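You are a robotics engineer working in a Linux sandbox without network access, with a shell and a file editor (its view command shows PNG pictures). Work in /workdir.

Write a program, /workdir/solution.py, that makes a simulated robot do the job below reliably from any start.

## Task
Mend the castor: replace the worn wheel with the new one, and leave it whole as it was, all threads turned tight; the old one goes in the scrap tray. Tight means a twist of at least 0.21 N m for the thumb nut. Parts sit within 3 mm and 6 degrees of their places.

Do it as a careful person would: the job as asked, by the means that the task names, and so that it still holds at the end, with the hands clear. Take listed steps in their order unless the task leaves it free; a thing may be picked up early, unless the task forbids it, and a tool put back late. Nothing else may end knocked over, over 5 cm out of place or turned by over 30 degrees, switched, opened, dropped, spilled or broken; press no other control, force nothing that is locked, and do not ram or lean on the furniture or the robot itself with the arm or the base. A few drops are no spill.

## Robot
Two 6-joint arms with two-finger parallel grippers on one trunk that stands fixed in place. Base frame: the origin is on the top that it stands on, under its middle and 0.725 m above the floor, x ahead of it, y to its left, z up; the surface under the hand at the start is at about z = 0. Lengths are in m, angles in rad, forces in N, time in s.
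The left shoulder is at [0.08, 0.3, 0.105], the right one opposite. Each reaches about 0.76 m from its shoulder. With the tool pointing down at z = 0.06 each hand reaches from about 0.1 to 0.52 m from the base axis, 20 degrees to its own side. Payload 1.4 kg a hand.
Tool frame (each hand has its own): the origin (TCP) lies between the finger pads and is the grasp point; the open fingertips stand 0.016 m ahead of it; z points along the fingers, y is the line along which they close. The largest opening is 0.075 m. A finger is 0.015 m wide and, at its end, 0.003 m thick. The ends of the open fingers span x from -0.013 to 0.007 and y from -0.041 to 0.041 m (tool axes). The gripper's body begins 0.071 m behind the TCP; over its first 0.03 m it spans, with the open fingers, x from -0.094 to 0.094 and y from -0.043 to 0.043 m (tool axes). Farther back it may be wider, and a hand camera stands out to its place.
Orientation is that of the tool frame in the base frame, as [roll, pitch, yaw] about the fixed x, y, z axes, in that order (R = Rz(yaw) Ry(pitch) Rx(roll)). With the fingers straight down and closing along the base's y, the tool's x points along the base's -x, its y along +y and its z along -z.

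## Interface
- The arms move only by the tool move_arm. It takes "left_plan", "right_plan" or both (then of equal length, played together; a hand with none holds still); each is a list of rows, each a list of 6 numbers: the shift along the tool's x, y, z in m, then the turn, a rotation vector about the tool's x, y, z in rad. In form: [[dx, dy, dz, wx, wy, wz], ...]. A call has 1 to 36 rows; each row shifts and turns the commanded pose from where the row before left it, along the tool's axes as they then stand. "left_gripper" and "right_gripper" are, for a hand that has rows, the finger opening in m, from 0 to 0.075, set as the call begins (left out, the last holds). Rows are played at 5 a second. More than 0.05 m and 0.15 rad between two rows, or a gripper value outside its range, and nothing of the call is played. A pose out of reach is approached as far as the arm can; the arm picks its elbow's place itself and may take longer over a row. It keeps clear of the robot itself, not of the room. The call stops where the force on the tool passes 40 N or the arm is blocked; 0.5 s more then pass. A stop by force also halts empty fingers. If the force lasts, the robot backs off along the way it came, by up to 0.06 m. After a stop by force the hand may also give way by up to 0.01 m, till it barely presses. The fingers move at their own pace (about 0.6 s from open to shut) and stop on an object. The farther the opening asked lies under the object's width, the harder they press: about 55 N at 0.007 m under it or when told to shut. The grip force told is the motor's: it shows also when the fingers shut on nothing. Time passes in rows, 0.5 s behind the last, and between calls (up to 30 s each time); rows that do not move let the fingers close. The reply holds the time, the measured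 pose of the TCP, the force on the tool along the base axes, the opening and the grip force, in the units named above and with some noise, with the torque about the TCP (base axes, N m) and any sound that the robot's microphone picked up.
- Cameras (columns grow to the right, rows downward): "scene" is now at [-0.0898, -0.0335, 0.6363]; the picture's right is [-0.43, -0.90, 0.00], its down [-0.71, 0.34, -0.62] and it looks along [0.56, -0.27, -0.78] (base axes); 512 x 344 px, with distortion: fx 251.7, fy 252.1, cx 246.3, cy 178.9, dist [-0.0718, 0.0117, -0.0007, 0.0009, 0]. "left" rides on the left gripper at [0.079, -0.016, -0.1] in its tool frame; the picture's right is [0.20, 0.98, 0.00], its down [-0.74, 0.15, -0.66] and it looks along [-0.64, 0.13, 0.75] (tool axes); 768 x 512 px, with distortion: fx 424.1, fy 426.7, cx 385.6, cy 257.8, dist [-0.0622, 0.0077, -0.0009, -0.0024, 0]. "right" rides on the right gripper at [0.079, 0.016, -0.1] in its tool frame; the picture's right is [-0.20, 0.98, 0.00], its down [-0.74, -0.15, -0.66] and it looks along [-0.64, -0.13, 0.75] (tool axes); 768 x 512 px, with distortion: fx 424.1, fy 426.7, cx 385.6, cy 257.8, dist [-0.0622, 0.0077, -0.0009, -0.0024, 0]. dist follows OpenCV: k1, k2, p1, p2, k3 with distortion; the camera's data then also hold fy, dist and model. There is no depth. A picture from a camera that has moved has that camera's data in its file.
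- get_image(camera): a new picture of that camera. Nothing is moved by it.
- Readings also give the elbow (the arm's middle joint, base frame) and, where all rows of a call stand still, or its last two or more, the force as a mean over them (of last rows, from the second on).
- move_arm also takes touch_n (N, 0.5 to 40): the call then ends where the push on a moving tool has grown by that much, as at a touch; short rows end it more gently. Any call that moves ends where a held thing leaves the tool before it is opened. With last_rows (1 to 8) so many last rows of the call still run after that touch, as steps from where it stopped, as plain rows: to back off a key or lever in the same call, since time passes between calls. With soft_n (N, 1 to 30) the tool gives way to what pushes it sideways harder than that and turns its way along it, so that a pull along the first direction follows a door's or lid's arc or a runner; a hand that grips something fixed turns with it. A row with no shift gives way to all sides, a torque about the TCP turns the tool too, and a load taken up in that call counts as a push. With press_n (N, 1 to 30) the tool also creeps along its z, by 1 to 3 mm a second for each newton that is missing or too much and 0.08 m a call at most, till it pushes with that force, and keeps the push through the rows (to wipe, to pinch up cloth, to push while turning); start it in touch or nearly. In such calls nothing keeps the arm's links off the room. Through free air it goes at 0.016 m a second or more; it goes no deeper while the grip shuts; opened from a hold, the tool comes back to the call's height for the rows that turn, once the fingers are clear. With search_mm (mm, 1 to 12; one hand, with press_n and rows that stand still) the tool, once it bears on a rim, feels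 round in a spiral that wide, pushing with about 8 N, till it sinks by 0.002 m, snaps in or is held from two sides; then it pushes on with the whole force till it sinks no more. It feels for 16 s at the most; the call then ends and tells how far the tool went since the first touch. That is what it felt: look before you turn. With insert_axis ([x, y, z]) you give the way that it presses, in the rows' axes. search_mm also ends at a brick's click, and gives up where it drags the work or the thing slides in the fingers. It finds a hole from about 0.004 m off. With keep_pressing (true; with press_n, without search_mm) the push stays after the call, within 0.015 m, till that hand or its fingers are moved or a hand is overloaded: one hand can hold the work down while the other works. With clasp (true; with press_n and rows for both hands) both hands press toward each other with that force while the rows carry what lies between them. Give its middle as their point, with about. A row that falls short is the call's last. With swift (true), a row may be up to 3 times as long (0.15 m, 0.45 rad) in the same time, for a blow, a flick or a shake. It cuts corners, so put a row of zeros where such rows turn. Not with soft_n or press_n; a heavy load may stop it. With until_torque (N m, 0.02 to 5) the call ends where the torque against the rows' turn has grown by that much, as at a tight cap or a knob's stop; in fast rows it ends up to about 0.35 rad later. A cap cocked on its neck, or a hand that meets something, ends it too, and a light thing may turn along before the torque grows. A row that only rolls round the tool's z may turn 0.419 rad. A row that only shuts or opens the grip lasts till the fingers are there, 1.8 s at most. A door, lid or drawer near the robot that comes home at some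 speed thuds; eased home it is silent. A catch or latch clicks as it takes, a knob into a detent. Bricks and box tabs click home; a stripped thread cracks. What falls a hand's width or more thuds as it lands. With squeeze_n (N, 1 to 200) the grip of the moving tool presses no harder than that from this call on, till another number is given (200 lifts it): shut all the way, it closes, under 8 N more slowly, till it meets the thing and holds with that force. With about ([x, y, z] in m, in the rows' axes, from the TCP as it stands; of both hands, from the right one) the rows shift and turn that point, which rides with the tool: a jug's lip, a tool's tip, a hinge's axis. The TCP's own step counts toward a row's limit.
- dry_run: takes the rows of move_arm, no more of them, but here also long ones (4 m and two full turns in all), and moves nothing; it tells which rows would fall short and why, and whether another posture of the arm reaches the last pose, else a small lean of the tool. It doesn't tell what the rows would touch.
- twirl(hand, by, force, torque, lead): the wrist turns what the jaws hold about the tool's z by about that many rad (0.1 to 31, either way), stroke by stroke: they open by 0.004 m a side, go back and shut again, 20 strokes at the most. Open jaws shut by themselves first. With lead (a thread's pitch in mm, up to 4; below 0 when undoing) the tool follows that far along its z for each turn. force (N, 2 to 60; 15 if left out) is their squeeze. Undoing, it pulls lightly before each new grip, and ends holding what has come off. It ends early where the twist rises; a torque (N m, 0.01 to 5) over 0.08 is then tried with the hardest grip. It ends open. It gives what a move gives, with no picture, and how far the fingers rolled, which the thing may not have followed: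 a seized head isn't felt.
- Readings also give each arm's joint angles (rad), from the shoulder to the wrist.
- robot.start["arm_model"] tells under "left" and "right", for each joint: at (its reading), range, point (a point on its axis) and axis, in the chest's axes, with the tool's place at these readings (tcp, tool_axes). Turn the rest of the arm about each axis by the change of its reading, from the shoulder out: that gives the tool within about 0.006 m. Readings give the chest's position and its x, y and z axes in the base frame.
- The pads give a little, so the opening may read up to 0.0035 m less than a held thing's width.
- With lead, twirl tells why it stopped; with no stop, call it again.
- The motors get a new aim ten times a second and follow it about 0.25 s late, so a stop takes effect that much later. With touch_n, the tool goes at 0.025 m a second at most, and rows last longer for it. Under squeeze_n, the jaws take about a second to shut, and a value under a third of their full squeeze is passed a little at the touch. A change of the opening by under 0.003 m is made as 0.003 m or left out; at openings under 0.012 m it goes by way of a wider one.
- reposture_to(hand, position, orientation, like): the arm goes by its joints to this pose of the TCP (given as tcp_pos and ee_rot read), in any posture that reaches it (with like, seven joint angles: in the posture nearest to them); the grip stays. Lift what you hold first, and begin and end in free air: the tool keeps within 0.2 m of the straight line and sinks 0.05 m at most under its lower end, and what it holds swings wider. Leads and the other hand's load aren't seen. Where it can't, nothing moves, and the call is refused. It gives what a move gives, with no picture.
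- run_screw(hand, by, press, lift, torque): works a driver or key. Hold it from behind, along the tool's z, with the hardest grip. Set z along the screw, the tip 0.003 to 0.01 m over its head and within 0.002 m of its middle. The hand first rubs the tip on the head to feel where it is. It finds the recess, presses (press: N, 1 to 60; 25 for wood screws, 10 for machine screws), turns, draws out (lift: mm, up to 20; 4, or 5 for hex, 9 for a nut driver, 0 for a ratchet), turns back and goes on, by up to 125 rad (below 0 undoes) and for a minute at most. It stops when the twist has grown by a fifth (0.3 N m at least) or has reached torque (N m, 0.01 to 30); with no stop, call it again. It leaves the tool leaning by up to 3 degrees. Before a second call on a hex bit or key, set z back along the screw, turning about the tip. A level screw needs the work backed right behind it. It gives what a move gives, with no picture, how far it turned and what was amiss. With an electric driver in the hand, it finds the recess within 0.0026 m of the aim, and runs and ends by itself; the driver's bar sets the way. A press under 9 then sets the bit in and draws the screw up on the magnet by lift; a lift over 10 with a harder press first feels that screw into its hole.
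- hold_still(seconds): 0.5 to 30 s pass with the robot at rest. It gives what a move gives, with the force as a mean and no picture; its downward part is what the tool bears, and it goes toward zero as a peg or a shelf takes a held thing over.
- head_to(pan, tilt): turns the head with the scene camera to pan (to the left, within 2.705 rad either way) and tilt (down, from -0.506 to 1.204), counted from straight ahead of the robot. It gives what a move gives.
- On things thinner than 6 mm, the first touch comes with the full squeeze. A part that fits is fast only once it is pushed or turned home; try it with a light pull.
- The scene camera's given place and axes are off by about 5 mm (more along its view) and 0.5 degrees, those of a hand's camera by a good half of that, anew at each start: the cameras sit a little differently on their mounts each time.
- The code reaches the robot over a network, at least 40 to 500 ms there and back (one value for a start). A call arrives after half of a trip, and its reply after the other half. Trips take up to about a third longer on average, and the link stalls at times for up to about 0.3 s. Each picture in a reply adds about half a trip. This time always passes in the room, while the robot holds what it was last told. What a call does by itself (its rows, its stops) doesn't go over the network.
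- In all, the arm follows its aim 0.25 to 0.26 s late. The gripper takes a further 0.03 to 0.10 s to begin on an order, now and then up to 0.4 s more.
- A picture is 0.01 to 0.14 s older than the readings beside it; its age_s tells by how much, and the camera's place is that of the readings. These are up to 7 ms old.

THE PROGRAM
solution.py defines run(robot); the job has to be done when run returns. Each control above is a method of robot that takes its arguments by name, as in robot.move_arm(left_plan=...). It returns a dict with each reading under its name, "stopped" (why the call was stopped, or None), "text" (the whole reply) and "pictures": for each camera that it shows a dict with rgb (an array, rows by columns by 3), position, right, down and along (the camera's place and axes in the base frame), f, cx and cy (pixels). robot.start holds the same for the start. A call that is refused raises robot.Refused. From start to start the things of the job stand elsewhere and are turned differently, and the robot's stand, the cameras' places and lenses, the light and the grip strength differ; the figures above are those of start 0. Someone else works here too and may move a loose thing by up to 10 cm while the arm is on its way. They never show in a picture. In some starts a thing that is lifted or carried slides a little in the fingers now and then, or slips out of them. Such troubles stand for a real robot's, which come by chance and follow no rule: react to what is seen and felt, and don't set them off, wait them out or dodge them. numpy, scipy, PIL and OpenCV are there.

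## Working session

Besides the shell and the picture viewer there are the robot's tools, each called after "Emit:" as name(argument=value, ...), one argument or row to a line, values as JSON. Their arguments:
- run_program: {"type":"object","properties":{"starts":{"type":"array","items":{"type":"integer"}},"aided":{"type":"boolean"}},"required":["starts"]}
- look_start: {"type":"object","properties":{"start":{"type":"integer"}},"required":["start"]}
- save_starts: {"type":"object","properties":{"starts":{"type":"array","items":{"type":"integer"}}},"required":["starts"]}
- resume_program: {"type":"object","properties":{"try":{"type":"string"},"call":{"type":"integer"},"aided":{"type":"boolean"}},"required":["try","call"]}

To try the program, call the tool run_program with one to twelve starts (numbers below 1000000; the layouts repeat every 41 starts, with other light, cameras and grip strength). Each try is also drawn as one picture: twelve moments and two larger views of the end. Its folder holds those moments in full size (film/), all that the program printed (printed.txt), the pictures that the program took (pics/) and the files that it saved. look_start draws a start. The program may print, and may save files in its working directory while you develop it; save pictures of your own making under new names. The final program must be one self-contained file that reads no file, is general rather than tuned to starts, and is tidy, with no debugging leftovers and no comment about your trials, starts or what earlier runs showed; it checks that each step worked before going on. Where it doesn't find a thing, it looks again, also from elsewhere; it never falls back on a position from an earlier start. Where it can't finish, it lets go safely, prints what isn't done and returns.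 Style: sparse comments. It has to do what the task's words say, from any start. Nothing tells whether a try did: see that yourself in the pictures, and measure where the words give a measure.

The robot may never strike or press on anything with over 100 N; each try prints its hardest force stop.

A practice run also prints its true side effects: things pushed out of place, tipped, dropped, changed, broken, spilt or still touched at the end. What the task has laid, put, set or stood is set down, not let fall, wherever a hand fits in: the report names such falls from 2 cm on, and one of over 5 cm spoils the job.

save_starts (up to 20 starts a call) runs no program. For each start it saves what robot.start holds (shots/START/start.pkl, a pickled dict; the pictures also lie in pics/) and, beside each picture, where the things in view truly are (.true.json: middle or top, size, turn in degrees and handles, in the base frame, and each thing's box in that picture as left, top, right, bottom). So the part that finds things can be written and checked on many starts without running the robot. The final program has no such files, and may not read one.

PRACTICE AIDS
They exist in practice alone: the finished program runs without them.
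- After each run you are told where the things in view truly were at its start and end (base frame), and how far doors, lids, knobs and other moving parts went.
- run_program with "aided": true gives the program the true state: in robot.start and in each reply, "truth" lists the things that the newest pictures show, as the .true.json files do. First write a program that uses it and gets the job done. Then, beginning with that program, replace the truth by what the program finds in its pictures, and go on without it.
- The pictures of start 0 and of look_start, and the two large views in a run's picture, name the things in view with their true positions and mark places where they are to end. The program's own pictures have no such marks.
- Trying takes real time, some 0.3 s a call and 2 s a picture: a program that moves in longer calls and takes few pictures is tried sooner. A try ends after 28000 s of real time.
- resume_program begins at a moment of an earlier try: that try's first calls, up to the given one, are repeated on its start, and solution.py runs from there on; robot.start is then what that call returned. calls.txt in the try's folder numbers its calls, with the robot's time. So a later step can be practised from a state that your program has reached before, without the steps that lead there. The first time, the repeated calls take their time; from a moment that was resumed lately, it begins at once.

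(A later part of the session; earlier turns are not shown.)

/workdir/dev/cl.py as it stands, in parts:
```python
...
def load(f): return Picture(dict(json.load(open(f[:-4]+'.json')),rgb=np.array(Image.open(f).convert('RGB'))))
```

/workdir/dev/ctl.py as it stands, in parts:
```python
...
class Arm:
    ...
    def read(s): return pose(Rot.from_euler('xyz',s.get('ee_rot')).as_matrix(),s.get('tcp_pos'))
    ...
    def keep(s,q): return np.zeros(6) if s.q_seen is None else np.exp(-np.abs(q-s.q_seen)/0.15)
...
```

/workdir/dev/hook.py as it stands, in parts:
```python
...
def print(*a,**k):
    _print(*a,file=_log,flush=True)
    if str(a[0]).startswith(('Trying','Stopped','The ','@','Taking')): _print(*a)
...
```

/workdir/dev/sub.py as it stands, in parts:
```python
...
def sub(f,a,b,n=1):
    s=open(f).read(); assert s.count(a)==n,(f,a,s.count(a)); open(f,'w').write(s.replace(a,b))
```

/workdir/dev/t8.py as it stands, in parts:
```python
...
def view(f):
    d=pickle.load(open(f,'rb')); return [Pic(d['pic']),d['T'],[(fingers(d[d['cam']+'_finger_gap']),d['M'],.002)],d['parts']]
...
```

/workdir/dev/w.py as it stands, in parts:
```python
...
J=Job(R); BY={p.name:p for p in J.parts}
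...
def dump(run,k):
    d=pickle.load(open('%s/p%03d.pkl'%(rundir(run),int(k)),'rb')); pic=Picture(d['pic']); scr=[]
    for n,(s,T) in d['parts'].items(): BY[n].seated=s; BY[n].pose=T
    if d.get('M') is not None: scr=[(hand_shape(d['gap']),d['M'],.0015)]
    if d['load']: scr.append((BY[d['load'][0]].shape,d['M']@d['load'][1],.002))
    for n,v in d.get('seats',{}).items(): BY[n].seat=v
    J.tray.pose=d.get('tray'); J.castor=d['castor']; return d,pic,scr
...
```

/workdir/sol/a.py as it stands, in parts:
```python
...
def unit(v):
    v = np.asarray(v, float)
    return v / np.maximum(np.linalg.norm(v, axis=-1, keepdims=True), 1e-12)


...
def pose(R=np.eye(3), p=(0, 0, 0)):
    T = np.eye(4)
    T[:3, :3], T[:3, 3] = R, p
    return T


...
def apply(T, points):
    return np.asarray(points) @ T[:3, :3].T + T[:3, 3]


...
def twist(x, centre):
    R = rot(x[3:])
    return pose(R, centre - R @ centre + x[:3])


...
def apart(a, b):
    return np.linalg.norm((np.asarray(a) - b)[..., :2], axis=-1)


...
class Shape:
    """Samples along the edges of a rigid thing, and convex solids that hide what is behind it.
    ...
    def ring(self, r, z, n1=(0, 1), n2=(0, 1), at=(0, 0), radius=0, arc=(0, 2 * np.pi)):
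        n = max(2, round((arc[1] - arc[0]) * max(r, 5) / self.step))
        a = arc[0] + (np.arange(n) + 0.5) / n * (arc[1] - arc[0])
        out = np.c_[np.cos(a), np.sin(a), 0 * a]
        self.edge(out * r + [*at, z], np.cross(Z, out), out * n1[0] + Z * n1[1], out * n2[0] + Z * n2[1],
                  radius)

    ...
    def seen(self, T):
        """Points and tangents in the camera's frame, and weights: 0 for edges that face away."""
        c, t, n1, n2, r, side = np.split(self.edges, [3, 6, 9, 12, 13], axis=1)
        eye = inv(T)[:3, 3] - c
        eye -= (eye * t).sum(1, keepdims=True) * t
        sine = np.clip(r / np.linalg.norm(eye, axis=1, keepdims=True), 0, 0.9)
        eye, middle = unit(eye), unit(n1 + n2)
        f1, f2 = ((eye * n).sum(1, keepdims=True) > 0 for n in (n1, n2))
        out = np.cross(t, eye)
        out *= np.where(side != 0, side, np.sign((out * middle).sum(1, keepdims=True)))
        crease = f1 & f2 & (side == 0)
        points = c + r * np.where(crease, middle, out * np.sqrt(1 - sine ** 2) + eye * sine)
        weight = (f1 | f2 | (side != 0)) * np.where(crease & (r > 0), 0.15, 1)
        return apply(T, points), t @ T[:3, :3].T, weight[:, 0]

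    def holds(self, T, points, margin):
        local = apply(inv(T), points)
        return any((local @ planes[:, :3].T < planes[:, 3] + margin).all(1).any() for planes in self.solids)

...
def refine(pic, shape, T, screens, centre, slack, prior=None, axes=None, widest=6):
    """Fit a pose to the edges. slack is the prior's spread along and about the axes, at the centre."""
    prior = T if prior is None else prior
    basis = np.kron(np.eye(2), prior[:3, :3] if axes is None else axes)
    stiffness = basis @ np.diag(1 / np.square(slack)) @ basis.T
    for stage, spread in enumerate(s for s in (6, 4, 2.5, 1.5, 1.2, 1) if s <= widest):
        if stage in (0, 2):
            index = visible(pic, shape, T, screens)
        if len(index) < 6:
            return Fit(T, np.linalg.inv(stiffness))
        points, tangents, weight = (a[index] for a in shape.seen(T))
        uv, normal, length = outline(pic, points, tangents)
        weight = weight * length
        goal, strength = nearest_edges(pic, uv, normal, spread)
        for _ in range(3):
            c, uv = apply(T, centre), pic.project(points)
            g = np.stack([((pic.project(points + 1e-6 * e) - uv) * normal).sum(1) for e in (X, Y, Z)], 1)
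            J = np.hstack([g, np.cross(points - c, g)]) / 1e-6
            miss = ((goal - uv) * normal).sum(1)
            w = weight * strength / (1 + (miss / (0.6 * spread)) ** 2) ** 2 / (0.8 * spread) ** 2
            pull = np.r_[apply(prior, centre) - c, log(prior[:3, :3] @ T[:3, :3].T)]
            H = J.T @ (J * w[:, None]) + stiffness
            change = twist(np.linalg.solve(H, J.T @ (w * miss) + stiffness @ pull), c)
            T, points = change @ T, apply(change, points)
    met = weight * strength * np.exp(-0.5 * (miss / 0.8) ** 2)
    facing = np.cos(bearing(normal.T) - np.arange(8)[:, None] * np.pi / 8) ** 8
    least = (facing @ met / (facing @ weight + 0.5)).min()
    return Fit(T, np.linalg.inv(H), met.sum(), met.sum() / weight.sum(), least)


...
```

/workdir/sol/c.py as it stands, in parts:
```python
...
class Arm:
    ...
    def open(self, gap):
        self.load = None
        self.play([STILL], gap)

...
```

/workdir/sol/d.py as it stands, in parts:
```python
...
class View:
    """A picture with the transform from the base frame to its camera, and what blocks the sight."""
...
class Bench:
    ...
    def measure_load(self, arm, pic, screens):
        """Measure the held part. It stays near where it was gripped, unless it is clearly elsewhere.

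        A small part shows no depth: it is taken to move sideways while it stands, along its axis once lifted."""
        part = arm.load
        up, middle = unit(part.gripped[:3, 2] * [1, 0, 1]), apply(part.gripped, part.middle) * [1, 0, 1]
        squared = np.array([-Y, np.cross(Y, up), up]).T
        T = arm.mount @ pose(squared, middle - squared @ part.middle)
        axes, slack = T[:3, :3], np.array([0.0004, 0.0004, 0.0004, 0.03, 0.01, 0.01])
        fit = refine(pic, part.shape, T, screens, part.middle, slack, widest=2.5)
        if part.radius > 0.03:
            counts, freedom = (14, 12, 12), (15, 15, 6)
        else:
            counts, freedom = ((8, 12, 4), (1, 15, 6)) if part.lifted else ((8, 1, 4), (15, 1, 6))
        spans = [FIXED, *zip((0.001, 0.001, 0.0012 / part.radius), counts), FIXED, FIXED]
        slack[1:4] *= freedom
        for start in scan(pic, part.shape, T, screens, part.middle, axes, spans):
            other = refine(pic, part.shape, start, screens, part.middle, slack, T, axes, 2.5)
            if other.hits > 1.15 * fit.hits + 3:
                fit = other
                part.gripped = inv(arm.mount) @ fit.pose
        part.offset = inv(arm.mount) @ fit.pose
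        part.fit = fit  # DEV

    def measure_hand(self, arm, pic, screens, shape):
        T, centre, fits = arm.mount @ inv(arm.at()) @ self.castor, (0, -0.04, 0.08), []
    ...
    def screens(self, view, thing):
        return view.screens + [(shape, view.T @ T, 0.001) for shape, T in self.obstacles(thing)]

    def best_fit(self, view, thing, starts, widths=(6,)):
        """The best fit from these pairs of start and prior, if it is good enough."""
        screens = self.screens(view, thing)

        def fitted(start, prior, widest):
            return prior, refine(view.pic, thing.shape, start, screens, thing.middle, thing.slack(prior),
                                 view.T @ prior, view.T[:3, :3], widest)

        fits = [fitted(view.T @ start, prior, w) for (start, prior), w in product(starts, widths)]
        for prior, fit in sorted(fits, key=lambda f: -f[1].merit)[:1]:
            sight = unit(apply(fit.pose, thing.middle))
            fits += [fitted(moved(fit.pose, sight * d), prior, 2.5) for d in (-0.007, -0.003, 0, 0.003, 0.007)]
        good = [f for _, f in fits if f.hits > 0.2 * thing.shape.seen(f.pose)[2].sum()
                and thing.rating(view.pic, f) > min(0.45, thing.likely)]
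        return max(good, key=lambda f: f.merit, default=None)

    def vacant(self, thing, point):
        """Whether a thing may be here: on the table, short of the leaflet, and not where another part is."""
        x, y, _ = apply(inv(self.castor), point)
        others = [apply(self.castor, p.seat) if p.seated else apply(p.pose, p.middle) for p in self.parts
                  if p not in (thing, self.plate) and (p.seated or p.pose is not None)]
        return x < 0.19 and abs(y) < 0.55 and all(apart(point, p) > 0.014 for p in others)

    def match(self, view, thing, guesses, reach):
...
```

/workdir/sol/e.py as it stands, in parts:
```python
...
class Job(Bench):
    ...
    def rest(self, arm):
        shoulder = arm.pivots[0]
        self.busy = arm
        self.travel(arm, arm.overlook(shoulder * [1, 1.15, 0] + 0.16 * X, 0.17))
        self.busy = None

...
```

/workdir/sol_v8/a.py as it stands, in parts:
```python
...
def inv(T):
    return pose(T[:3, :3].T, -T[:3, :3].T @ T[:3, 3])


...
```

View /workdir/pics/m.png

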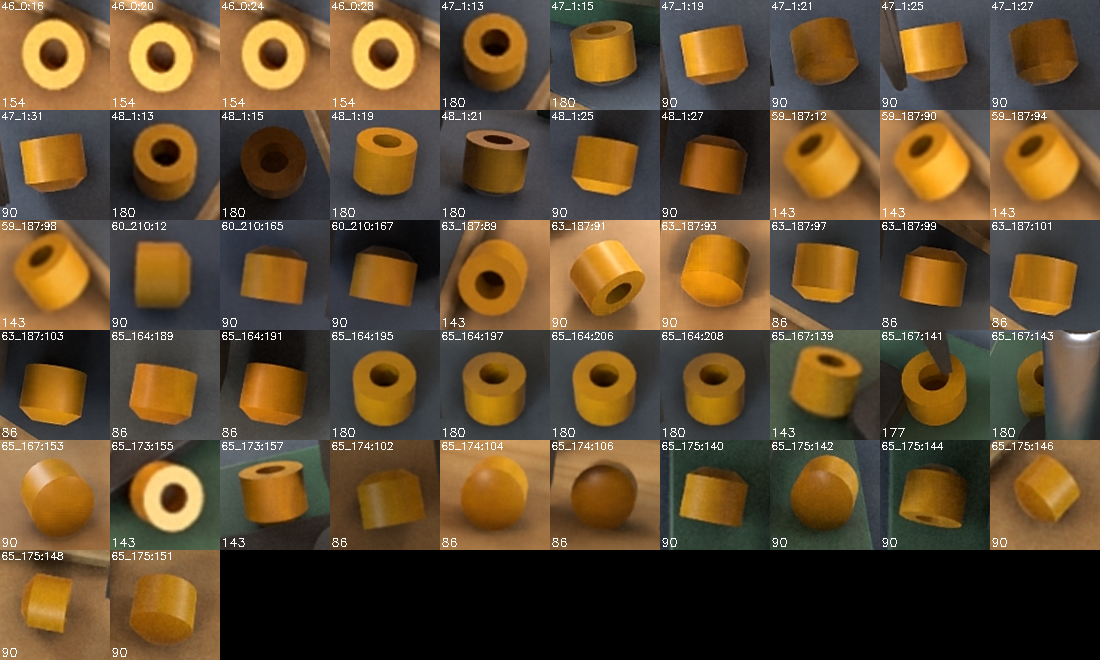

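```bash
cd /workdir && cat > dev/t60.py <<'EOF'
import sys
half=int(sys.argv[1]); sys.argv=sys.argv[:1]
exec(open('/workdir/dev/w.py').read().split("if __name__")[0])
np.set_printoptions(suppress=True,precision=2,linewidth=160)
cap=J.cap; keep=pickle.load(open('/workdir/dev/capitems.pkl','rb'))
bore=Shape(1); bore.ring(3.85,0,(0,-1),(0,-1))
out=[]
for run,k,P,t in keep[half::2]:
    d,pic,scr=dump(run,k); v=View(pic,d['T'],scr); res=[]
    flip=P@twist(np.r_[0,0,0,np.pi,0,0],cap.middle)
    S0=J.screens(v,cap)
    for S in (P,flip):
        f=J.best_fit(v,cap,[(S,S)],(2.5,6))
        if not f: res.append(None); continue
        c=f.pose[:3,2]@unit(f.pose[:3,3])   # >0: bore faces camera
        b=refine(pic,bore,f.pose,S0,np.zeros(3),[.0007]*3+[.01]*3,widest=2.5)
        T=inv(v.T)@f.pose
        res.append((c,f.hits,f.score,f.least,b.hits,b.score,b.least,np.degrees(np.arccos(T[2,2])),T))
    out.append((run,k,t,res))
    res=sorted(res,key=lambda r:-r[0] if r else 0)
    print('%-8s %3d t%3d'%(run,k,t),*['| c%5.2f h%2d s%.2f l%.2f  b %2d %.2f %.2f t%3d'%r[:8] if r else '| -' for r in res],flush=True)
pickle.dump(out,open('/workdir/dev/t60_%d.pkl'%half,'wb'))
EOF
(python3 dev/t60.py 0 > /tmp/a0.txt &  python3 dev/t60.py 1 > /tmp/a1.txt; wait); cat /tmp/a0.txt /tmp/a1.txt | sort | awk 'NR%3!=0' | cut -c1-130
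```

```text
046_0     16 t154 | c 0.99 h70 s0.96 l0.93  b 29 0.96 0.90 t157 | c-1.00 h39 s0.91 l0.87  b  0 0.00 0.00 t 16
046_0     18 t154 | c 1.00 h73 s0.97 l0.94  b 30 0.97 0.90 t160 | c-1.00 h38 s0.90 l0.85  b  0 0.00 0.00 t 20
046_0     22 t154 | c 1.00 h72 s0.96 l0.93  b 29 0.96 0.91 t162 | c-1.00 h39 s0.91 l0.86  b  0 0.00 0.00 t 17
046_0     24 t154 | c 1.00 h71 s0.97 l0.93  b 29 0.95 0.88 t161 | c-1.00 h39 s0.91 l0.87  b  0 0.00 0.00 t 17
046_0     28 t154 | c 1.00 h71 s0.96 l0.93  b 29 0.96 0.89 t161 | c-1.00 h39 s0.90 l0.86  b  0 0.00 0.00 t 16
046_0     30 t154 | c 1.00 h72 s0.96 l0.93  b 29 0.96 0.89 t160 | c-0.99 h37 s0.90 l0.85  b  0 0.00 0.00 t 21
047_1     14 t180 | c 0.41 h55 s0.81 l0.73  b 18 0.83 0.54 t179 | c-0.47 h32 s0.78 l0.55  b  0 0.00 0.00 t  0
047_1     15 t180 | c 0.29 h59 s0.91 l0.82  b 19 0.92 0.44 t179 | c-0.36 h31 s0.78 l0.56  b  0 0.00 0.00 t  0
047_1     19 t 90 | c 0.00 h56 s0.93 l0.86  b 19 0.99 0.00 t 92 | c-0.07 h28 s0.78 l0.60  b  0 0.00 0.00 t 88
047_1     20 t 90 | c 0.00 h41 s0.67 l0.60  b 17 0.91 0.00 t 76 | c-0.34 h35 s0.90 l0.79  b  0 0.00 0.00 t 88
047_1     22 t 90 | c 0.33 h39 s0.59 l0.47  b 17 0.78 0.17 t 92 | c-0.43 h35 s0.86 l0.77  b  0 0.00 0.00 t 87
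047_1     25 t 90 | c 0.00 h42 s0.83 l0.66  b 19 0.99 0.00 t 93 | c-0.05 h24 s0.91 l0.68  b  0 0.00 0.00 t 88
047_1     27 t 90 | c-0.00 h41 s0.67 l0.59  b  0 0.00 0.00 t 80 | c-0.33 h34 s0.87 l0.76  b  0 0.00 0.00 t 86
047_1     28 t 90 | c 0.00 h42 s0.70 l0.64  b 18 0.93 0.00 t 80 | c-0.31 h34 s0.88 l0.78  b  0 0.00 0.00 t 87
047_1     32 t 90 | c 0.00 h41 s0.68 l0.60  b 18 0.96 0.00 t 81 | c-0.25 h34 s0.89 l0.78  b  0 0.00 0.00 t 89
048_1     13 t180 | c 0.89 h78 s0.97 l0.94  b 29 0.99 0.92 t179 | c-0.90 h45 s0.92 l0.87  b  0 0.00 0.00 t  0
048_1     15 t180 | c 0.97 h57 s0.74 l0.68  b 16 0.53 0.46 t178 | c-0.97 h42 s0.90 l0.84  b  0 0.00 0.00 t  0
048_1     16 t180 | c 0.97 h59 s0.76 l0.71  b 16 0.55 0.46 t178 | c-0.97 h42 s0.91 l0.86  b  0 0.00 0.00 t  0
048_1     20 t180 | c 0.42 h59 s0.86 l0.78  b 20 0.89 0.57 t179 | c-0.49 h27 s0.65 l0.36  b  0 0.00 0.00 t  0
048_1     21 t180 | c 0.29 h58 s0.91 l0.79  b 20 0.97 0.56 t179 | c-0.37 h27 s0.69 l0.54  b  0 0.00 0.00 t  0
048_1     25 t 90 | c 0.00 h56 s0.92 l0.82  b 19 0.99 0.00 t 94 | c-0.10 h28 s0.75 l0.61  b  0 0.00 0.00 t 84
048_1     26 t 90 | c-0.05 h34 s0.94 l0.83  b  0 0.00 0.00 t 89 | c-0.07 h27 s0.76 l0.64  b  0 0.00 0.00 t 88
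048_1     28 t 90 | c-0.00 h57 s0.94 l0.82  b  0 0.00 0.00 t 91 | c-0.06 h27 s0.76 l0.62  b  0 0.00 0.00 t 91
048_1     32 t  0 | c 0.82 h46 s0.61 l0.57  b  6 0.24 0.17 t179 | c-0.83 h44 s0.89 l0.86  b  0 0.00 0.00 t  0
051_133   86 t  0 | c 0.81 h43 s0.55 l0.49  b  1 0.07 0.03 t177 | c-0.82 h42 s0.86 l0.79  b  0 0.00 0.00 t  0
051_134   87 t  0 | c 0.80 h49 s0.64 l0.60  b  8 0.29 0.10 t179 | c-0.82 h45 s0.91 l0.86  b  0 0.00 0.00 t  0
051_136   86 t  0 | c 0.78 h43 s0.55 l0.51  b  6 0.23 0.07 t178 | c-0.81 h38 s0.78 l0.66  b  0 0.00 0.00 t  1
051_137   86 t  0 | c 0.79 h50 s0.65 l0.56  b  7 0.27 0.13 t179 | c-0.82 h45 s0.91 l0.87  b  0 0.00 0.00 t  0
051_139   86 t  0 | c 0.77 h43 s0.56 l0.50  b  2 0.08 0.03 t178 | c-0.79 h41 s0.84 l0.78  b  0 0.00 0.00 t  0
051_140   86 t  0 | c 0.74 h46 s0.60 l0.51  b  2 0.10 0.03 t178 | c-0.77 h44 s0.89 l0.81  b  0 0.00 0.00 t  0
051_142   89 t  0 | c 0.79 h50 s0.65 l0.57  b  9 0.33 0.21 t178 | c-0.83 h43 s0.87 l0.82  b  0 0.00 0.00 t  0
051_143   87 t  0 | c 0.78 h44 s0.58 l0.51  b  4 0.16 0.04 t178 | c-0.80 h41 s0.85 l0.79  b  0 0.00 0.00 t  0
053_152   86 t  0 | c 0.79 h49 s0.64 l0.52  b  5 0.20 0.10 t178 | c-0.82 h44 s0.90 l0.83  b  0 0.00 0.00 t  0
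058_156   89 t  0 | c 0.78 h47 s0.61 l0.51  b  6 0.25 0.09 t179 | c-0.80 h43 s0.88 l0.82  b  0 0.00 0.00 t  0
058_158  130 t  0 | c 0.83 h42 s0.55 l0.50  b  3 0.12 0.02 t179 | c-0.85 h40 s0.81 l0.68  b  0 0.00 0.00 t  0
058_159   86 t  0 | c 0.78 h43 s0.57 l0.52  b  5 0.21 0.09 t179 | c-0.80 h40 s0.82 l0.77  b  0 0.00 0.00 t  0
058_161   86 t  0 | c 0.82 h47 s0.61 l0.55  b  6 0.23 0.08 t179 | c-0.83 h44 s0.89 l0.84  b  0 0.00 0.00 t  0
058_162   86 t  0 | c 0.73 h48 s0.63 l0.49  b  9 0.36 0.10 t169 | c-0.87 h43 s0.88 l0.83  b  0 0.00 0.00 t  0
058_165   86 t  0 | c 0.81 h48 s0.63 l0.54  b  5 0.20 0.09 t179 | c-0.83 h44 s0.91 l0.86  b  0 0.00 0.00 t  0
058_168   86 t  0 | c 0.82 h45 s0.59 l0.52  b  1 0.06 0.01 t179 | c-0.84 h45 s0.92 l0.87  b  0 0.00 0.00 t  0
059_182   86 t  0 | c 0.78 h44 s0.58 l0.51  b  2 0.09 0.06 t178 | c-0.80 h42 s0.86 l0.80  b  0 0.00 0.00 t  0
059_183   88 t  0 | c 0.81 h43 s0.57 l0.49  b  4 0.15 0.06 t178 | c-0.83 h41 s0.84 l0.79  b  0 0.00 0.00 t  1
059_185   86 t  0 | c 0.81 h48 s0.62 l0.55  b  5 0.20 0.07 t179 | c-0.83 h44 s0.90 l0.86  b  0 0.00 0.00 t  0
059_186   86 t  0 | c 0.83 h46 s0.59 l0.53  b  5 0.20 0.06 t179 | c-0.84 h44 s0.89 l0.83  b  0 0.00 0.00 t  0
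059_187   88 t143 | c 0.51 h33 s0.46 l0.37  b 11 0.49 0.33 t100 | c-0.57 h38 s0.84 l0.79  b  0 0.00 0.00 t 77
059_187   90 t143 | c 0.53 h65 s0.92 l0.85  b 24 0.98 0.80 t141 | c-0.53 h37 s0.85 l0.68  b  0 0.00 0.00 t 39
059_187   94 t143 | c 0.52 h67 s0.93 l0.85  b 24 0.99 0.80 t142 | c-0.57 h36 s0.84 l0.71  b  0 0.00 0.00 t 36
059_187   96 t143 | c 0.52 h64 s0.92 l0.84  b 24 0.98 0.82 t141 | c-0.59 h36 s0.84 l0.72  b  0 0.00 0.00 t 34
059_187  100 t143 | c 0.51 h64 s0.92 l0.85  b 24 0.98 0.79 t142 | c-0.49 h36 s0.84 l0.65  b  0 0.00 0.00 t 40
059_188   86 t  0 | c 0.87 h42 s0.53 l0.49  b  4 0.15 0.11 t175 | c-0.85 h40 s0.82 l0.72  b  0 0.00 0.00 t  0
059_190   88 t  0 | c 0.82 h51 s0.66 l0.58  b  7 0.27 0.13 t178 | c-0.83 h43 s0.87 l0.81  b  0 0.00 0.00 t  0
059_191   86 t  0 | c 0.81 h50 s0.65 l0.54  b  6 0.22 0.10 t179 | c-0.83 h45 s0.91 l0.86  b  0 0.00 0.00 t  0
059_193   88 t  0 | c 0.79 h44 s0.58 l0.48  b  4 0.15 0.05 t179 | c-0.82 h43 s0.88 l0.79  b  0 0.00 0.00 t  0
060_194   86 t  0 | c 0.55 h31 s0.43 l0.31  b 15 0.64 0.14 t171 | c-0.74 h42 s0.88 l0.81  b  0 0.00 0.00 t  1
060_198   88 t  0 | c 0.85 h48 s0.62 l0.53  b  6 0.23 0.18 t178 | c-0.85 h45 s0.92 l0.86  b  0 0.00 0.00 t  0
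060_200  101 t  0 | c 0.48 h31 s0.45 l0.31  b  9 0.40 0.08 t178 | c-0.55 h38 s0.90 l0.81  b  0 0.00 0.00 t  0
060_204  113 t  0 | c 0.83 h47 s0.61 l0.53  b  4 0.16 0.06 t179 | c-0.85 h45 s0.92 l0.87  b  0 0.00 0.00 t  0
060_208  110 t  0 | c 0.78 h51 s0.66 l0.57  b  6 0.24 0.13 t179 | c-0.81 h44 s0.91 l0.84  b  0 0.00 0.00 t  1
060_210   12 t 90 | c 0.00 h47 s0.77 l0.67  b 20 0.99 0.00 t 89 | c-0.09 h36 s0.94 l0.76  b  0 0.00 0.00 t 88
060_210  164 t 90 | c-0.00 h45 s0.91 l0.77  b  0 0.00 0.00 t 88 | c-0.03 h19 s0.76 l0.60  b  0 0.00 0.00 t 95
060_210  166 t 90 | c 0.00 h54 s0.90 l0.72  b  0 nan 0.00 t 90 | c-0.09 h22 s0.63 l0.49  b  0 0.00 0.00 t 90
060_210  167 t 90 | c-0.04 h33 s0.94 l0.82  b  0 0.00 0.00 t 89 | c-0.06 h27 s0.77 l0.61  b  0 0.00 0.00 t 91
060_224   22 t  0 | - | -
063_187   88 t143 | c 0.51 h65 s0.92 l0.81  b 24 0.99 0.82 t141 | c-0.50 h36 s0.82 l0.61  b  0 0.00 0.00 t 41
063_187   90 t 90 | c 0.75 h34 s0.43 l0.30  b 10 0.37 0.05 t147 | c-0.83 h35 s0.73 l0.53  b  0 0.00 0.00 t 28
063_187   91 t 90 | c 0.44 h55 s0.80 l0.75  b 19 0.84 0.56 t 90 | c-0.54 h18 s0.44 l0.23  b  0 0.00 0.00 t 88
063_187   93 t 90 | c 0.30 h35 s0.54 l0.44  b 16 0.76 0.24 t 80 | c-0.56 h36 s0.84 l0.77  b  0 0.00 0.00 t 87
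063_187   94 t 90 | c 0.43 h31 s0.46 l0.36  b 11 0.52 0.13 t 86 | c-0.61 h35 s0.82 l0.75  b  0 0.00 0.00 t 86
063_187   98 t 86 | c-0.12 h29 s0.77 l0.59  b  0 0.00 0.00 t 85 | c-0.13 h35 s0.94 l0.82  b  0 0.00 0.00 t 84
063_187   99 t 86 | c-0.12 h29 s0.79 l0.60  b  0 0.00 0.00 t 86 | c-0.12 h35 s0.94 l0.82  b  0 0.00 0.00 t 84
063_187  101 t 86 | c 0.00 h51 s0.84 l0.74  b 18 0.94 0.00 t 91 | c-0.13 h35 s0.94 l0.83  b  0 0.00 0.00 t 84
063_187  102 t 86 | c 0.00 h49 s0.81 l0.73  b 17 0.91 0.00 t 91 | c-0.08 h22 s0.62 l0.39  b  0 0.00 0.00 t 90
065_164   86 t  0 | c 0.88 h47 s0.60 l0.56  b  7 0.24 0.13 t171 | c-0.83 h41 s0.84 l0.76  b  0 0.00 0.00 t  0
065_164  145 t 86 | c 0.00 h54 s0.88 l0.78  b 19 0.99 0.00 t 91 | c-0.08 h23 s0.62 l0.41  b  0 0.00 0.00 t 88
065_164  190 t 86 | c 0.00 h44 s0.73 l0.63  b 14 0.75 0.00 t 91 | c-0.07 h22 s0.62 l0.37  b  0 0.00 0.00 t 90
065_164  191 t 86 | c 0.00 h41 s0.68 l0.55  b 12 0.65 0.00 t 91 | c-0.10 h21 s0.59 l0.37  b  0 0.00 0.00 t 88
065_164  195 t180 | c 0.80 h67 s0.86 l0.81  b 24 0.87 0.72 t178 | c-0.83 h44 s0.89 l0.84  b  0 0.00 0.00 t  1
065_164  196 t180 | c 0.74 h63 s0.82 l0.77  b 19 0.73 0.51 t178 | c-0.78 h43 s0.88 l0.82  b  0 0.00 0.00 t  1
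065_164  205 t180 | c 0.80 h64 s0.84 l0.80  b 24 0.87 0.75 t178 | c-0.82 h44 s0.89 l0.84  b  0 0.00 0.00 t  0
065_164  206 t180 | c 0.81 h65 s0.84 l0.80  b 25 0.90 0.78 t178 | c-0.82 h44 s0.89 l0.83  b  0 0.00 0.00 t  0
065_164  208 t180 | c 0.75 h61 s0.81 l0.76  b 25 0.94 0.80 t178 | c-0.76 h42 s0.89 l0.82  b  0 0.00 0.00 t  0
065_164  216 t180 | c 0.77 h64 s0.83 l0.79  b 20 0.75 0.60 t178 | c-0.79 h44 s0.90 l0.84  b  0 0.00 0.00 t  0
065_167  139 t143 | c 0.38 h61 s0.91 l0.84  b 21 0.97 0.66 t143 | c-0.33 h34 s0.89 l0.70  b  0 0.00 0.00 t 42
065_167  140 t143 | c 0.99 h51 s0.72 l0.66  b 16 0.55 0.50 t145 | c-0.98 h35 s0.88 l0.81  b  0 0.00 0.00 t 37
065_167  142 t180 | c 0.84 h36 s0.78 l0.66  b 16 0.86 0.73 t177 | c-0.84 h21 s0.84 l0.60  b  0 0.00 0.00 t  0
065_167  143 t180 | c-0.07 h 9 s0.53 l0.31  b  0 0.00 0.00 t 87 | c-0.11 h 9 s0.70 l0.42  b  0 0.00 0.00 t 88
065_167  153 t 90 | c 0.83 h42 s0.53 l0.47  b  3 0.13 0.04 t 90 | c-0.84 h39 s0.79 l0.69  b  0 0.00 0.00 t 90
065_170  132 t  0 | c 0.81 h47 s0.61 l0.54  b  4 0.16 0.04 t179 | c-0.84 h45 s0.93 l0.87  b  0 0.00 0.00 t  0
065_172   88 t  0 | c 0.84 h42 s0.54 l0.50  b  1 0.06 0.02 t179 | c-0.85 h40 s0.82 l0.69  b  0 0.00 0.00 t  0
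065_173   86 t  0 | c 0.84 h50 s0.63 l0.57  b 10 0.37 0.15 t179 | c-0.85 h45 s0.91 l0.86  b  0 0.00 0.00 t  0
065_173  155 t143 | c 0.92 h78 s0.98 l0.95  b 29 0.99 0.93 t142 | -
065_173  156 t143 | c 0.35 h59 s0.95 l0.89  b 21 0.98 0.68 t143 | c-0.50 h21 s0.74 l0.61  b  0 0.00 0.00 t 32
065_173  158 t143 | c 0.23 h53 s0.92 l0.85  b 20 0.95 0.38 t143 | c-0.39 h20 s0.79 l0.64  b  0 0.00 0.00 t 33
065_174   87 t  0 | c 0.77 h43 s0.57 l0.50  b  4 0.16 0.04 t179 | c-0.80 h41 s0.85 l0.78  b  0 0.00 0.00 t  0
065_174  103 t 86 | c 0.01 h22 s0.62 l0.45  b 18 0.93 0.00 t 86 | c 0.01 h21 s0.58 l0.47  b 11 0.59 0.00 t100
065_174  104 t 86 | c 0.92 h44 s0.56 l0.52  b  7 0.24 0.07 t 93 | c-0.93 h39 s0.81 l0.74  b  0 0.00 0.00 t 86
065_174  106 t 86 | c 0.97 h44 s0.57 l0.51  b  5 0.17 0.07 t 93 | c-0.98 h38 s0.85 l0.75  b  0 0.00 0.00 t 86
065_175   86 t  0 | c 0.80 h52 s0.68 l0.57  b  7 0.27 0.09 t179 | c-0.82 h45 s0.92 l0.87  b  0 0.00 0.00 t  0
065_175  140 t 90 | c-0.05 h34 s0.95 l0.83  b  0 0.00 0.00 t 89 | c-0.06 h27 s0.77 l0.62  b  0 0.00 0.00 t 89
065_175  141 t 90 | c-0.05 h33 s0.92 l0.77  b  0 0.00 0.00 t 89 | c-0.06 h27 s0.75 l0.60  b  0 0.00 0.00 t 89
065_175  143 t 90 | c 0.17 h52 s0.84 l0.74  b 13 0.67 0.16 t 90 | c 0.00 h29 s0.80 l0.65  b 18 0.95 0.00 t103
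065_175  144 t 90 | c 0.19 h51 s0.86 l0.75  b 15 0.77 0.31 t 90 | c-0.23 h27 s0.73 l0.50  b  0 0.00 0.00 t 91
065_175  146 t 90 | c-0.08 h27 s0.73 l0.55  b  0 0.00 0.00 t100 | c-0.10 h26 s0.70 l0.46  b  0 0.00 0.00 t 72
065_175  147 t 90 | c-0.07 h19 s0.59 l0.39  b  0 0.00 0.00 t 67 | c-0.10 h22 s0.70 l0.43  b  0 0.00 0.00 t107
065_175  149 t 90 | c 0.05 h38 s0.62 l0.50  b 14 0.74 0.01 t 89 | c-0.11 h19 s0.53 l0.33  b  0 0.00 0.00 t 93
065_175  151 t 90 | c 0.44 h37 s0.55 l0.36  b  7 0.31 0.21 t 91 | c-0.41 h32 s0.80 l0.67  b  0 0.00 0.00 t 94<string>:323: RuntimeWarning: invalid value encountered in scalar divide
```

```bash
cd /workdir && cat dev/sub.py && cat > /tmp/e1.py <<'EOF'
import sys; sys.path.insert(0,'/workdir/dev')
from sub import *
sub(A,'''        """Points and tangents in the camera's frame, and weights: 0 for edges that face away."""
        c, t, n1, n2, r, side = np.split(self.edges, [3, 6, 9, 12, 13], axis=1)
        eye = inv(T)[:3, 3] - c
''','''        """Points and tangents in the camera's frame, and weights: 0 for edges that face away or lie edge-on."""
        c, t, n1, n2, r, side = np.split(self.edges, [3, 6, 9, 12, 13], axis=1)
        eye = inv(T)[:3, 3] - c
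        flat = (n1 == n2).all(1) & (side[:, 0] == 0)
        fade = np.where(flat, np.clip(((unit(eye) * n1).sum(1) - 0.1) / 0.15, 0, 1), 1)
''')
sub(A,"t @ T[:3, :3].T, weight[:, 0]\n","t @ T[:3, :3].T, weight[:, 0] * fade\n")
sub(A,"met.sum() / weight.sum(), least)","met.sum() / (weight.sum() + 1e-6), least)")
sub(D,'''                fit = other
        rating = thing.rating''','''                fit = other
        if fit and thing is self.cap:
            ends = [inv(view.T) @ fit.pose @ twist(np.r_[0, 0, 0, np.pi, 0, 0], Z * z) for z in (0.006, 0.0075)]
            other = self.best_fit(view, thing, [(S, S) for S in ends], (2.5, 6))
            fit = other if other and other.merit > 1.03 * fit.merit else fit
        rating = thing.rating''')
EOF
python3 /tmp/e1.py; (python3 dev/t58.py sol 0 > /tmp/a0.txt &  python3 dev/t58.py sol 1 > /tmp/a1.txt; wait); cat /tmp/a0.txt /tmp/a1.txt | grep -E 'BAD|total' | sort | cut -c1-150
```

```text
A,B,C,D,E=('/workdir/sol/%s.py'%k for k in 'abcde'); H='/workdir/dev/hook.py'
def sub(f,a,b,n=1):
    s=open(f).read(); assert s.count(a)==n,(f,a,s.count(a)); open(f,'w').write(s.replace(a,b))
BAD 059_187 12 tilt 143 | 0.94 37 0.83 [-0.17 -0.97  0.18] | 0.81 54 0.69 [ 0.26 -0.19 -0.95]
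BAD 060_224 22 tilt 0 | 0.96 18 0.88 [ 0.04 -0.45  0.89] | 0.96 18 0.88 [ 0.04 -0.45  0.89]
BAD 063_187 90 tilt 90 | 0.73 35 0.73 [ 0.32 -0.34  0.88] | 0.81 38 0.75 [ 0.99 -0.03  0.1 ]
BAD 065_167 143 tilt 180 | 0.56 12 0.54 [ 0.41 -0.91 -0.01] | 0.62 9 0.70 [-0.39  0.92  0.02]
BAD 065_173 143 tilt 143 | 0.78 29 0.70 [0.46 0.66 0.6 ] | 0.78 29 0.70 [0.46 0.66 0.6 ]
BAD 065_173 157 tilt 143 | 1.01 53 0.92 [ 0.59 -0.02 -0.8 ] | 0.94 25 0.82 [ 0.89 -0.1  -0.44]
BAD 065_173 158 tilt 143 | 1.04 51 0.92 [ 0.59 -0.02 -0.8 ] | 0.81 29 0.82 [-0.72  0.04  0.69]
BAD 065_175 146 tilt 90 | 0.66 26 0.70 [0.95 0.03 0.3 ] | 0.75 27 0.73 [-0.98 -0.01 -0.18]
BAD 065_175 147 tilt 90 | 0.73 22 0.64 [ 0.95 -0.    0.31] | 0.63 22 0.70 [-0.95  0.01 -0.3 ]
BAD 065_175 148 tilt 90 | 0.73 24 0.63 [ 0.95 -0.    0.32] | 0.62 23 0.64 [-0.93  0.01 -0.36]
BAD 065_175 152 tilt 90 | 0.66 41 0.55 [ 0.05 -0.28 -0.96] | 0.81 31 0.79 [-0.06  0.99 -0.15]
total 79 bad 6
total 80 bad 5
```

```bash
cd /workdir && cat > /tmp/k.py <<'EOF'
import sys
sys.argv=sys.argv[:1]
exec(open('/workdir/dev/w.py').read().split("if __name__")[0])
np.set_printoptions(suppress=True,precision=3,linewidth=160)
for arm in J.arms:
    print(arm.name, arm.rest)
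    for q6 in (0,1.0):
        q=arm.rest.copy(); q[5]=q6
        T=np.eye(4); out=[]
        for axis,pivot,angle in zip(arm.axes,arm.pivots,q-arm.rest):
            out.append((apply(T,pivot),T[:3,:3]@axis)); T=T@twist(np.r_[0,0,0,axis*angle],pivot)
        T=T@arm.home
        for k in (2,3,4,5): print('  q6',q6,'joint',k,apply(inv(T),out[k][0]),T[:3,:3].T@out[k][1])
EOF
python3 /tmp/k.py; grep -n -E "PLAN|PARK|Trying|Stopped|RECOVER|SHOVE|GRIP|truth spacer|  !" runs/065_start166/log.txt | tail -50 | cut -c1-170
```

```text
left [0.004 0.435 1.266 1.444 1.566 0.01 ]
  q6 0 joint 2 [ 0.207 -0.    -0.212] [-0.     1.    -0.005]
  q6 0 joint 3 [-0.044 -0.    -0.24 ] [-0.     1.    -0.005]
  q6 0 joint 4 [-0.083  0.    -0.166] [-1. -0. -0.]
  q6 0 joint 5 [-0.044  0.    -0.131] [-0. -0. -1.]
  q6 1.0 joint 2 [ 0.092  0.211 -0.212] [-0.842  0.54  -0.005]
  q6 1.0 joint 3 [-0.044 -0.    -0.24 ] [-0.842  0.54  -0.005]
  q6 1.0 joint 4 [-0.065 -0.033 -0.166] [-0.54  -0.842 -0.   ]
  q6 1.0 joint 5 [-0.044  0.    -0.131] [-0. -0. -1.]
right [ 0.005  0.433  1.271  1.433  1.564 -0.004]
  q6 0 joint 2 [ 0.207  0.    -0.214] [-0.     1.     0.007]
  q6 0 joint 3 [-0.044  0.001 -0.24 ] [-0.     1.     0.007]
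  q6 0 joint 4 [-0.084  0.    -0.166] [1. 0. 0.]
  q6 0 joint 5 [-0.044  0.    -0.131] [0. 0. 1.]
  q6 1.0 joint 2 [ 0.092 -0.211 -0.214] [0.841 0.54  0.007]
  q6 1.0 joint 3 [-0.044  0.    -0.24 ] [0.841 0.54  0.007]
  q6 1.0 joint 4 [-0.065  0.033 -0.166] [ 0.54  -0.841  0.   ]
  q6 1.0 joint 5 [-0.044  0.    -0.131] [0. 0. 1.]
966:PARK [-198.9 -400.6    0. ] yaw -30.0
967:PLAN spacer right lean RIGHTING -9.7 roll -0.6 left 0.0 at [-0.1 -0.3 25.1] yaw 53.2
974:   GRIP gap 0.0347
975:   GRIP gap 0.0347
977:PARK [-198.9 -400.6    0. ] yaw -30.0
978:PLAN spacer right lean RIGHTING -9.7 roll 0.0 left 0.0 at [ 0.  -0.1 25. ] yaw 53.2
985:   GRIP gap 0.0347
986:   GRIP gap 0.0347
988:PARK [-198.9 -400.6    0. ] yaw -30.0
989:PLAN spacer right lean RIGHTING -9.7 roll -0.3 left 0.0 at [-0.1 -0.1 25.2] yaw 53.2
996:   GRIP gap 0.0347
997:   GRIP gap 0.0347
999:PARK [-198.9 -400.6    0. ] yaw -30.0
1000:PLAN spacer right lean RIGHTING -9.7 roll -0.5 left 0.0 at [ 0.  -0.2 25.2] yaw 53.3
1001:SHOVE spacer none
1010:   GRIP gap 0.035
1011:   GRIP gap 0.0347
1013:PARK [-198.9 -400.6    0. ] yaw -30.0
1014:PLAN spacer right lean RIGHTING -9.7 roll 0.1 left 0.0 at [-0.1 -0.1 25.1] yaw 53.3
1021:   GRIP gap 0.0347
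1022:   GRIP gap 0.0347
1024:PARK [-198.9 -400.6    0. ] yaw -30.0
1025:PLAN spacer right lean RIGHTING -9.7 roll -0.1 left 0.0 at [-0.1 -0.2 25.2] yaw 53.3
1032:   GRIP gap 0.0347
1033:   GRIP gap 0.0347
1035:Trying again: the spacer could not be gripped.
1036:RECOVER spacer
1045:PARK [-198.9 -400.6    0. ] yaw -30.0
1046:PLAN spacer right lean RIGHTING -9.7 roll 0.7 left 0.0 at [ 0.8  0.5 23.5] yaw 53.3
1053:   GRIP gap 0.0347
1054:   GRIP gap 0.0347
1056:PARK [-198.9 -400.6    0. ] yaw -30.0
1057:PLAN spacer right lean RIGHTING -9.7 roll -0.2 left 0.0 at [ 0.  -0.5 25. ] yaw 53.4
1064:   GRIP gap 0.0347
1065:   GRIP gap 0.0347
1067:PARK [-198.9 -400.6    0. ] yaw -30.0
1068:PLAN spacer right lean RIGHTING -9.7 roll -0.1 left 0.0 at [-0.1 -0.1 25.1] yaw 53.4
1075:   GRIP gap 0.0347
1076:   GRIP gap 0.0347
1078:PARK [-198.9 -400.6    0. ] yaw -30.0
1079:PLAN spacer right lean RIGHTING -9.7 roll -0.4 left 0.0 at [-0.1 -0.3 25.3] yaw 53.4
1080:SHOVE spacer none
1089:   GRIP gap 0.0347
1090:   GRIP gap 0.0347
1092:PARK [-198.9 -400.6    0. ] yaw -30.0
1093:PLAN spacer right lean RIGHTING -9.7 roll 0.1 left 0.0 at [ 0.  -0.1 24.9] yaw 53.4
1100:   GRIP gap 0.0347
1101:   GRIP gap 0.0347
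1103:PARK [-198.9 -400.6    0. ] yaw -30.0
1104:PLAN spacer right lean RIGHTING -9.7 roll -0.1 left 0.0 at [-0.1 -0.1 25. ] yaw 53.4
```

```bash
cd /workdir && cat > /tmp/e2.py <<'EOF'
import sys; sys.path.insert(0,'/workdir/dev')
from sub import *
sub(D,'''        """Whether a thing may be here: on the table, short of the leaflet, and not where another part is."""
        x, y, _ = apply(inv(self.castor), point)
        others = [apply(self.castor, p.seat) if p.seated else apply(p.pose, p.middle) for p in self.parts
                  if p not in (thing, self.plate) and (p.seated or p.pose is not None)]
        return x < 0.19 and abs(y) < 0.55 and all(apart(point, p) > 0.014 for p in others)
''','''        """Whether a thing may be here: on the table, short of the leaflet, and not where a look-alike is."""
        x, y, _ = apply(inv(self.castor), point)
        small = isinstance(thing, SmallPart)
        alike = [p for p in self.parts if p not in (thing, self.plate) and (small or type(p) is type(thing))]
        places = [apply(self.castor, p.seat) if p.seated else apply(p.pose, p.middle) for p in alike
                  if p.seated or p.pose is not None]
        return (x < 0.19 and abs(y) < 0.55 and all(apart(point, p) > 0.014 for p in places)
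                and not (small and self.fork.holds(self.castor, [point], 0)))
''')
sub(D,'''                and thing.rating(view.pic, f) > min(0.45, thing.likely)]
''','''                and thing.rating(view.pic, f) > min(0.45, thing.likely)]
        if isinstance(thing, SmallPart):
            good = [f for f in good if self.vacant(thing, apply(inv(view.T) @ f.pose, thing.middle))]
''')
EOF
python3 /tmp/e2.py; grep -n -E "^L|RECOVER|truth.*cap|search|Trying|Taking|Stopped|STEP" runs/065_start172/log.txt | awk '/RECOVER cap/{f=1} f' | head -70 | cut -c1-130
```

```text
296:RECOVER cap
298:     truth yellow axle cap [-54.  98.  17.] -68.0 0
300:L92 r t1265 sc 0.70/508 inn [-0.2  1.1 -0.2] 0.3 tcp [ -1.3  -0.3 179.5]
302:L93 r t1267 sc 0.70/535 inn [0.4 0.  0. ] 0.1 tcp [ -4.1  -2.7 179.1]
304:  search   cap NOT FOUND
305:L94 r t1288 sc 0.70/512 inn [ 0.1 -0.3  0.3] 0.2 tcp [ 10.4 -21.7 179.2]
306:  search   cap NOT FOUND
307:L95 l t1312 sc 0.76/528 inn [0.7 0.1 0.3] 0.3 tcp [  3.3 174.8 181.9]
308:  search   cap NOT FOUND
309:L96 r t1335 sc 0.65/475 inn [-1.5  0.9  0.3] 0.2 tcp [-145.2  -25.   178. ]
310:  search   cap NOT FOUND
311:L97 r t1355 sc 0.64/484 inn [ 0.3 -1.8  0.9] 0.4 tcp [  12.5 -148.6  181.2]
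312:  search   cap NOT FOUND
313:L98 l t1382 sc 0.78/431 inn [-0.7 -0.2  0.4] 0.6 tcp [-144.1  170.5  180.8]
314:  search   cap 1.00/41 at [29.7 17.2 75.4] ax [-0.74  0.62 -0.24] hd -39.8
315:L99 r t1404 sc 0.71/514 inn [ 0.1  0.2 -0.8] 0.2 tcp [  0.1  -5.1 179.2]
317:L100 r t1408 sc 0.69/533 inn [-1.1  1.2  1.2] 0.3 tcp [ -94.7 -124.8  180.2]
318:  search   cap NOT FOUND
319:L101 l t1436 sc 0.84/324 inn [ 0.1 -0.6  0.9] 0.4 tcp [-95.7 166.5 182.3]
320:  search   cap 0.92/61 at [22.5 22.7 83.1] ax [-0.01  0.01 -1.  ] hd 89.7
322:     truth yellow axle cap [26. 21. 77.] -87.0 0
323:L102 r t1457 sc 0.70/475 inn [ 1.4 -1.1 -0.4] 0.2 tcp [ 15.3 -18.8 180.4]
324:  search   cap NOT FOUND
325:L103 r t1476 sc 0.67/483 inn [-1.5 -0.1 -0.1] 0.3 tcp [-145.7  -27.1  180.3]
326:  search   cap NOT FOUND
327:L104 l t1499 sc 0.76/536 inn [ 1.  -0.5  0.6] 0.2 tcp [  4.7 172.6 180.9]
328:  search   cap NOT FOUND
329:L105 r t1518 sc 0.63/483 inn [ 1.  -0.8  0.8] 0.4 tcp [  13.2 -146.3  181. ]
330:  search   cap NOT FOUND
331:L106 l t1542 sc 0.75/378 inn [ 0.6  0.9 -0.2] 0.3 tcp [-141.9  168.3  179.4]
332:  search   cap 1.10/44 at [25.6 20.8 69.2] ax [-0.05  0.08  1.  ] hd 90.2
333:L107 r t1561 sc 0.71/516 inn [ 0.7 -1.7 -0.6] 0.3 tcp [ -1.9  -2.5 179. ]
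335:L108 r t1566 sc 0.70/534 inn [-0.7  1.2  1. ] 0.2 tcp [ -92.1 -123.3  179.4]
336:  search   cap NOT FOUND
337:L109 r t1586 sc 0.69/460 inn [-0.4 -0.2  0.2] 0.5 tcp [ -85.7 -142.   180. ]
338:  search   cap NOT FOUND
339:L110 l t1607 sc 0.84/332 inn [-0.4 -0.7  0.4] 0.3 tcp [-98.1 164.4 180.7]
340:  search   cap 0.92/61 at [22.7 22.5 83.4] ax [-0.01  0.   -1.  ] hd 89.8
342:Taking the new wheel off again: the cap was not found.
343:STEP 0 remove cap t1607 real 2406 cpu 359
345:     truth yellow axle cap [26. 21. 77.] -87.0 0
346:STEP 1 remove axle nut t1607 real 2406 cpu 359
348:L111 r t1627 sc 0.69/505 inn [ 1.8 -0.5 -1.4] 0.3 tcp [  0.5  -1.1 145.2]
349:L112 r t1630 sc 0.65/465 inn [ 0.4 -1.2  0. ] 0.2 tcp [ -0.3  -1.  129. ]
354:L113 r t1755 sc 0.66/460 inn [-0.6  2.2 -0.3] 0.2 tcp [ -0.7   1.2 150.8]
355:L114 r t1758 sc 0.64/432 inn [-0.1 -0.6  0.1] 0.1 tcp [ -0.8  -2.3 136.9]
357:L115 r t1762 sc 0.67/375 inn [ 0.4 -0.7  0.5] 0.2 tcp [ -0.8  -1.2 131.3] | axle nut 0.65/49 off [ 0.  -0.1 19.8] at [  0.   -
360:L116 r t1771 sc 0.86/115 inn [-0.2 -1.5 -1.1] 0.4 tcp [-23.  116.7  45.9] | axle nut 0.88/67 off [-0.2 -0.1 19.9] at [-22.1 11
363:L117 r t1785 sc 0.86/117 inn [ 1.  -0.6 -0.1] 0.1 tcp [-20.9 116.6  51.7]
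367:STEP 2 remove rear nut t1785 real 2595 cpu 366
369:L118 r t1792 sc 0.66/529 inn [ 1.6 -0.6 -0.3] 0.4 tcp [  2.  -89.6 148.3]
370:L119 r t1794 sc 0.65/508 inn [ 0.2 -0.5  0.1] 0.2 tcp [  0.5 -89.9 129.4]
375:L120 r t1918 sc 0.66/509 inn [-0.3  2.   0.6] 0.2 tcp [ -0.1 -86.3 153.2]
376:L121 r t1921 sc 0.65/495 inn [ 0.1  0.3 -0.2] 0.1 tcp [  0.2 -88.9 136.2]
378:L122 r t1926 sc 0.66/455 inn [ 0.8 -0.9 -0.1] 0.1 tcp [  0.2 -88.4 129.8] | rear nut 0.80/62 off [-0.1 -0.1 18.8] at [  0.4 -8
381:L123 r t1936 sc 0.73/79 inn [-0.5 -0.7 -1.6] 0.3 tcp [89.6 78.6 45.4] | rear nut 0.75/57 off [-0.1 -0.1 18.8] at [89.5 79.1 26
384:L124 r t1952 sc 0.70/80 inn [ 0.6 -0.7 -1.4] 0.2 tcp [90.  75.9 46.3]
388:STEP 3 remove side plate t1952 real 2780 cpu 373
392:L125 r t1959 sc 0.65/332 inn [-0.2 -0.3 -0.1] 0.1 tcp [ -0.2 -44.8 130.7]
393:L126 r t1962 sc 0.63/303 inn [0.4 0.4 0.4] 0.1 tcp [  0.3 -44.4 118.3]
395:L127 r t1967 sc 0.67/208 inn [ 0.4 -0.5 -0.1] 0.1 tcp [  0.8 -45.6 110.1] | side plate 0.58/55 off [-1.1 -0.1 15.9] at [  0.9 
398:L128 r t1979 sc 0.63/53 inn [-2.6 -1.7 -3.5] 1.0 tcp [ -4.9 178.6  39.5] | side plate 0.72/69 off [-1.  -0.3 16.7] at [ -3.9 1
401:L129 r t1994 sc 0.65/62 inn [ 3.1 -1.1 -0.4] 0.8 tcp [  3.3 182.8  48. ]
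404:STEP 4 remove spacer t1994 real 2822 cpu 378
408:L130 r t2001 sc 0.75/498 inn [0.  0.4 0.1] 0.2 tcp [ -1.8  -0.3 121. ]
409:L131 r t2003 sc 0.74/471 inn [-0.2  0.   0.3] 0.1 tcp [ -0.9  -0.6 106.3]
411:L132 r t2008 sc 0.74/367 inn [ 1.2 -0.9 -0.1] 0.5 tcp [ 0.1 -0.5 97.4] | spacer 0.73/48 off [ 0.3 -0.2 16.4] at [ 0.6 -0.3 81.
414:L133 r t2019 sc 0.77/143 inn [ 1.8 -2.8 -1.9] 0.6 tcp [ 34.6 117.5  42.4] | spacer 0.79/52 off [ 0.4 -0.2 16.5] at [ 35.  117.
417:L134 r t2035 sc 0.66/107 inn [ 1.1 -1.9 -2.7] 0.7 tcp [ 37.3 124.1  43.5]
420:STEP 5 remove new wheel t2035 real 2866 cpu 381
```

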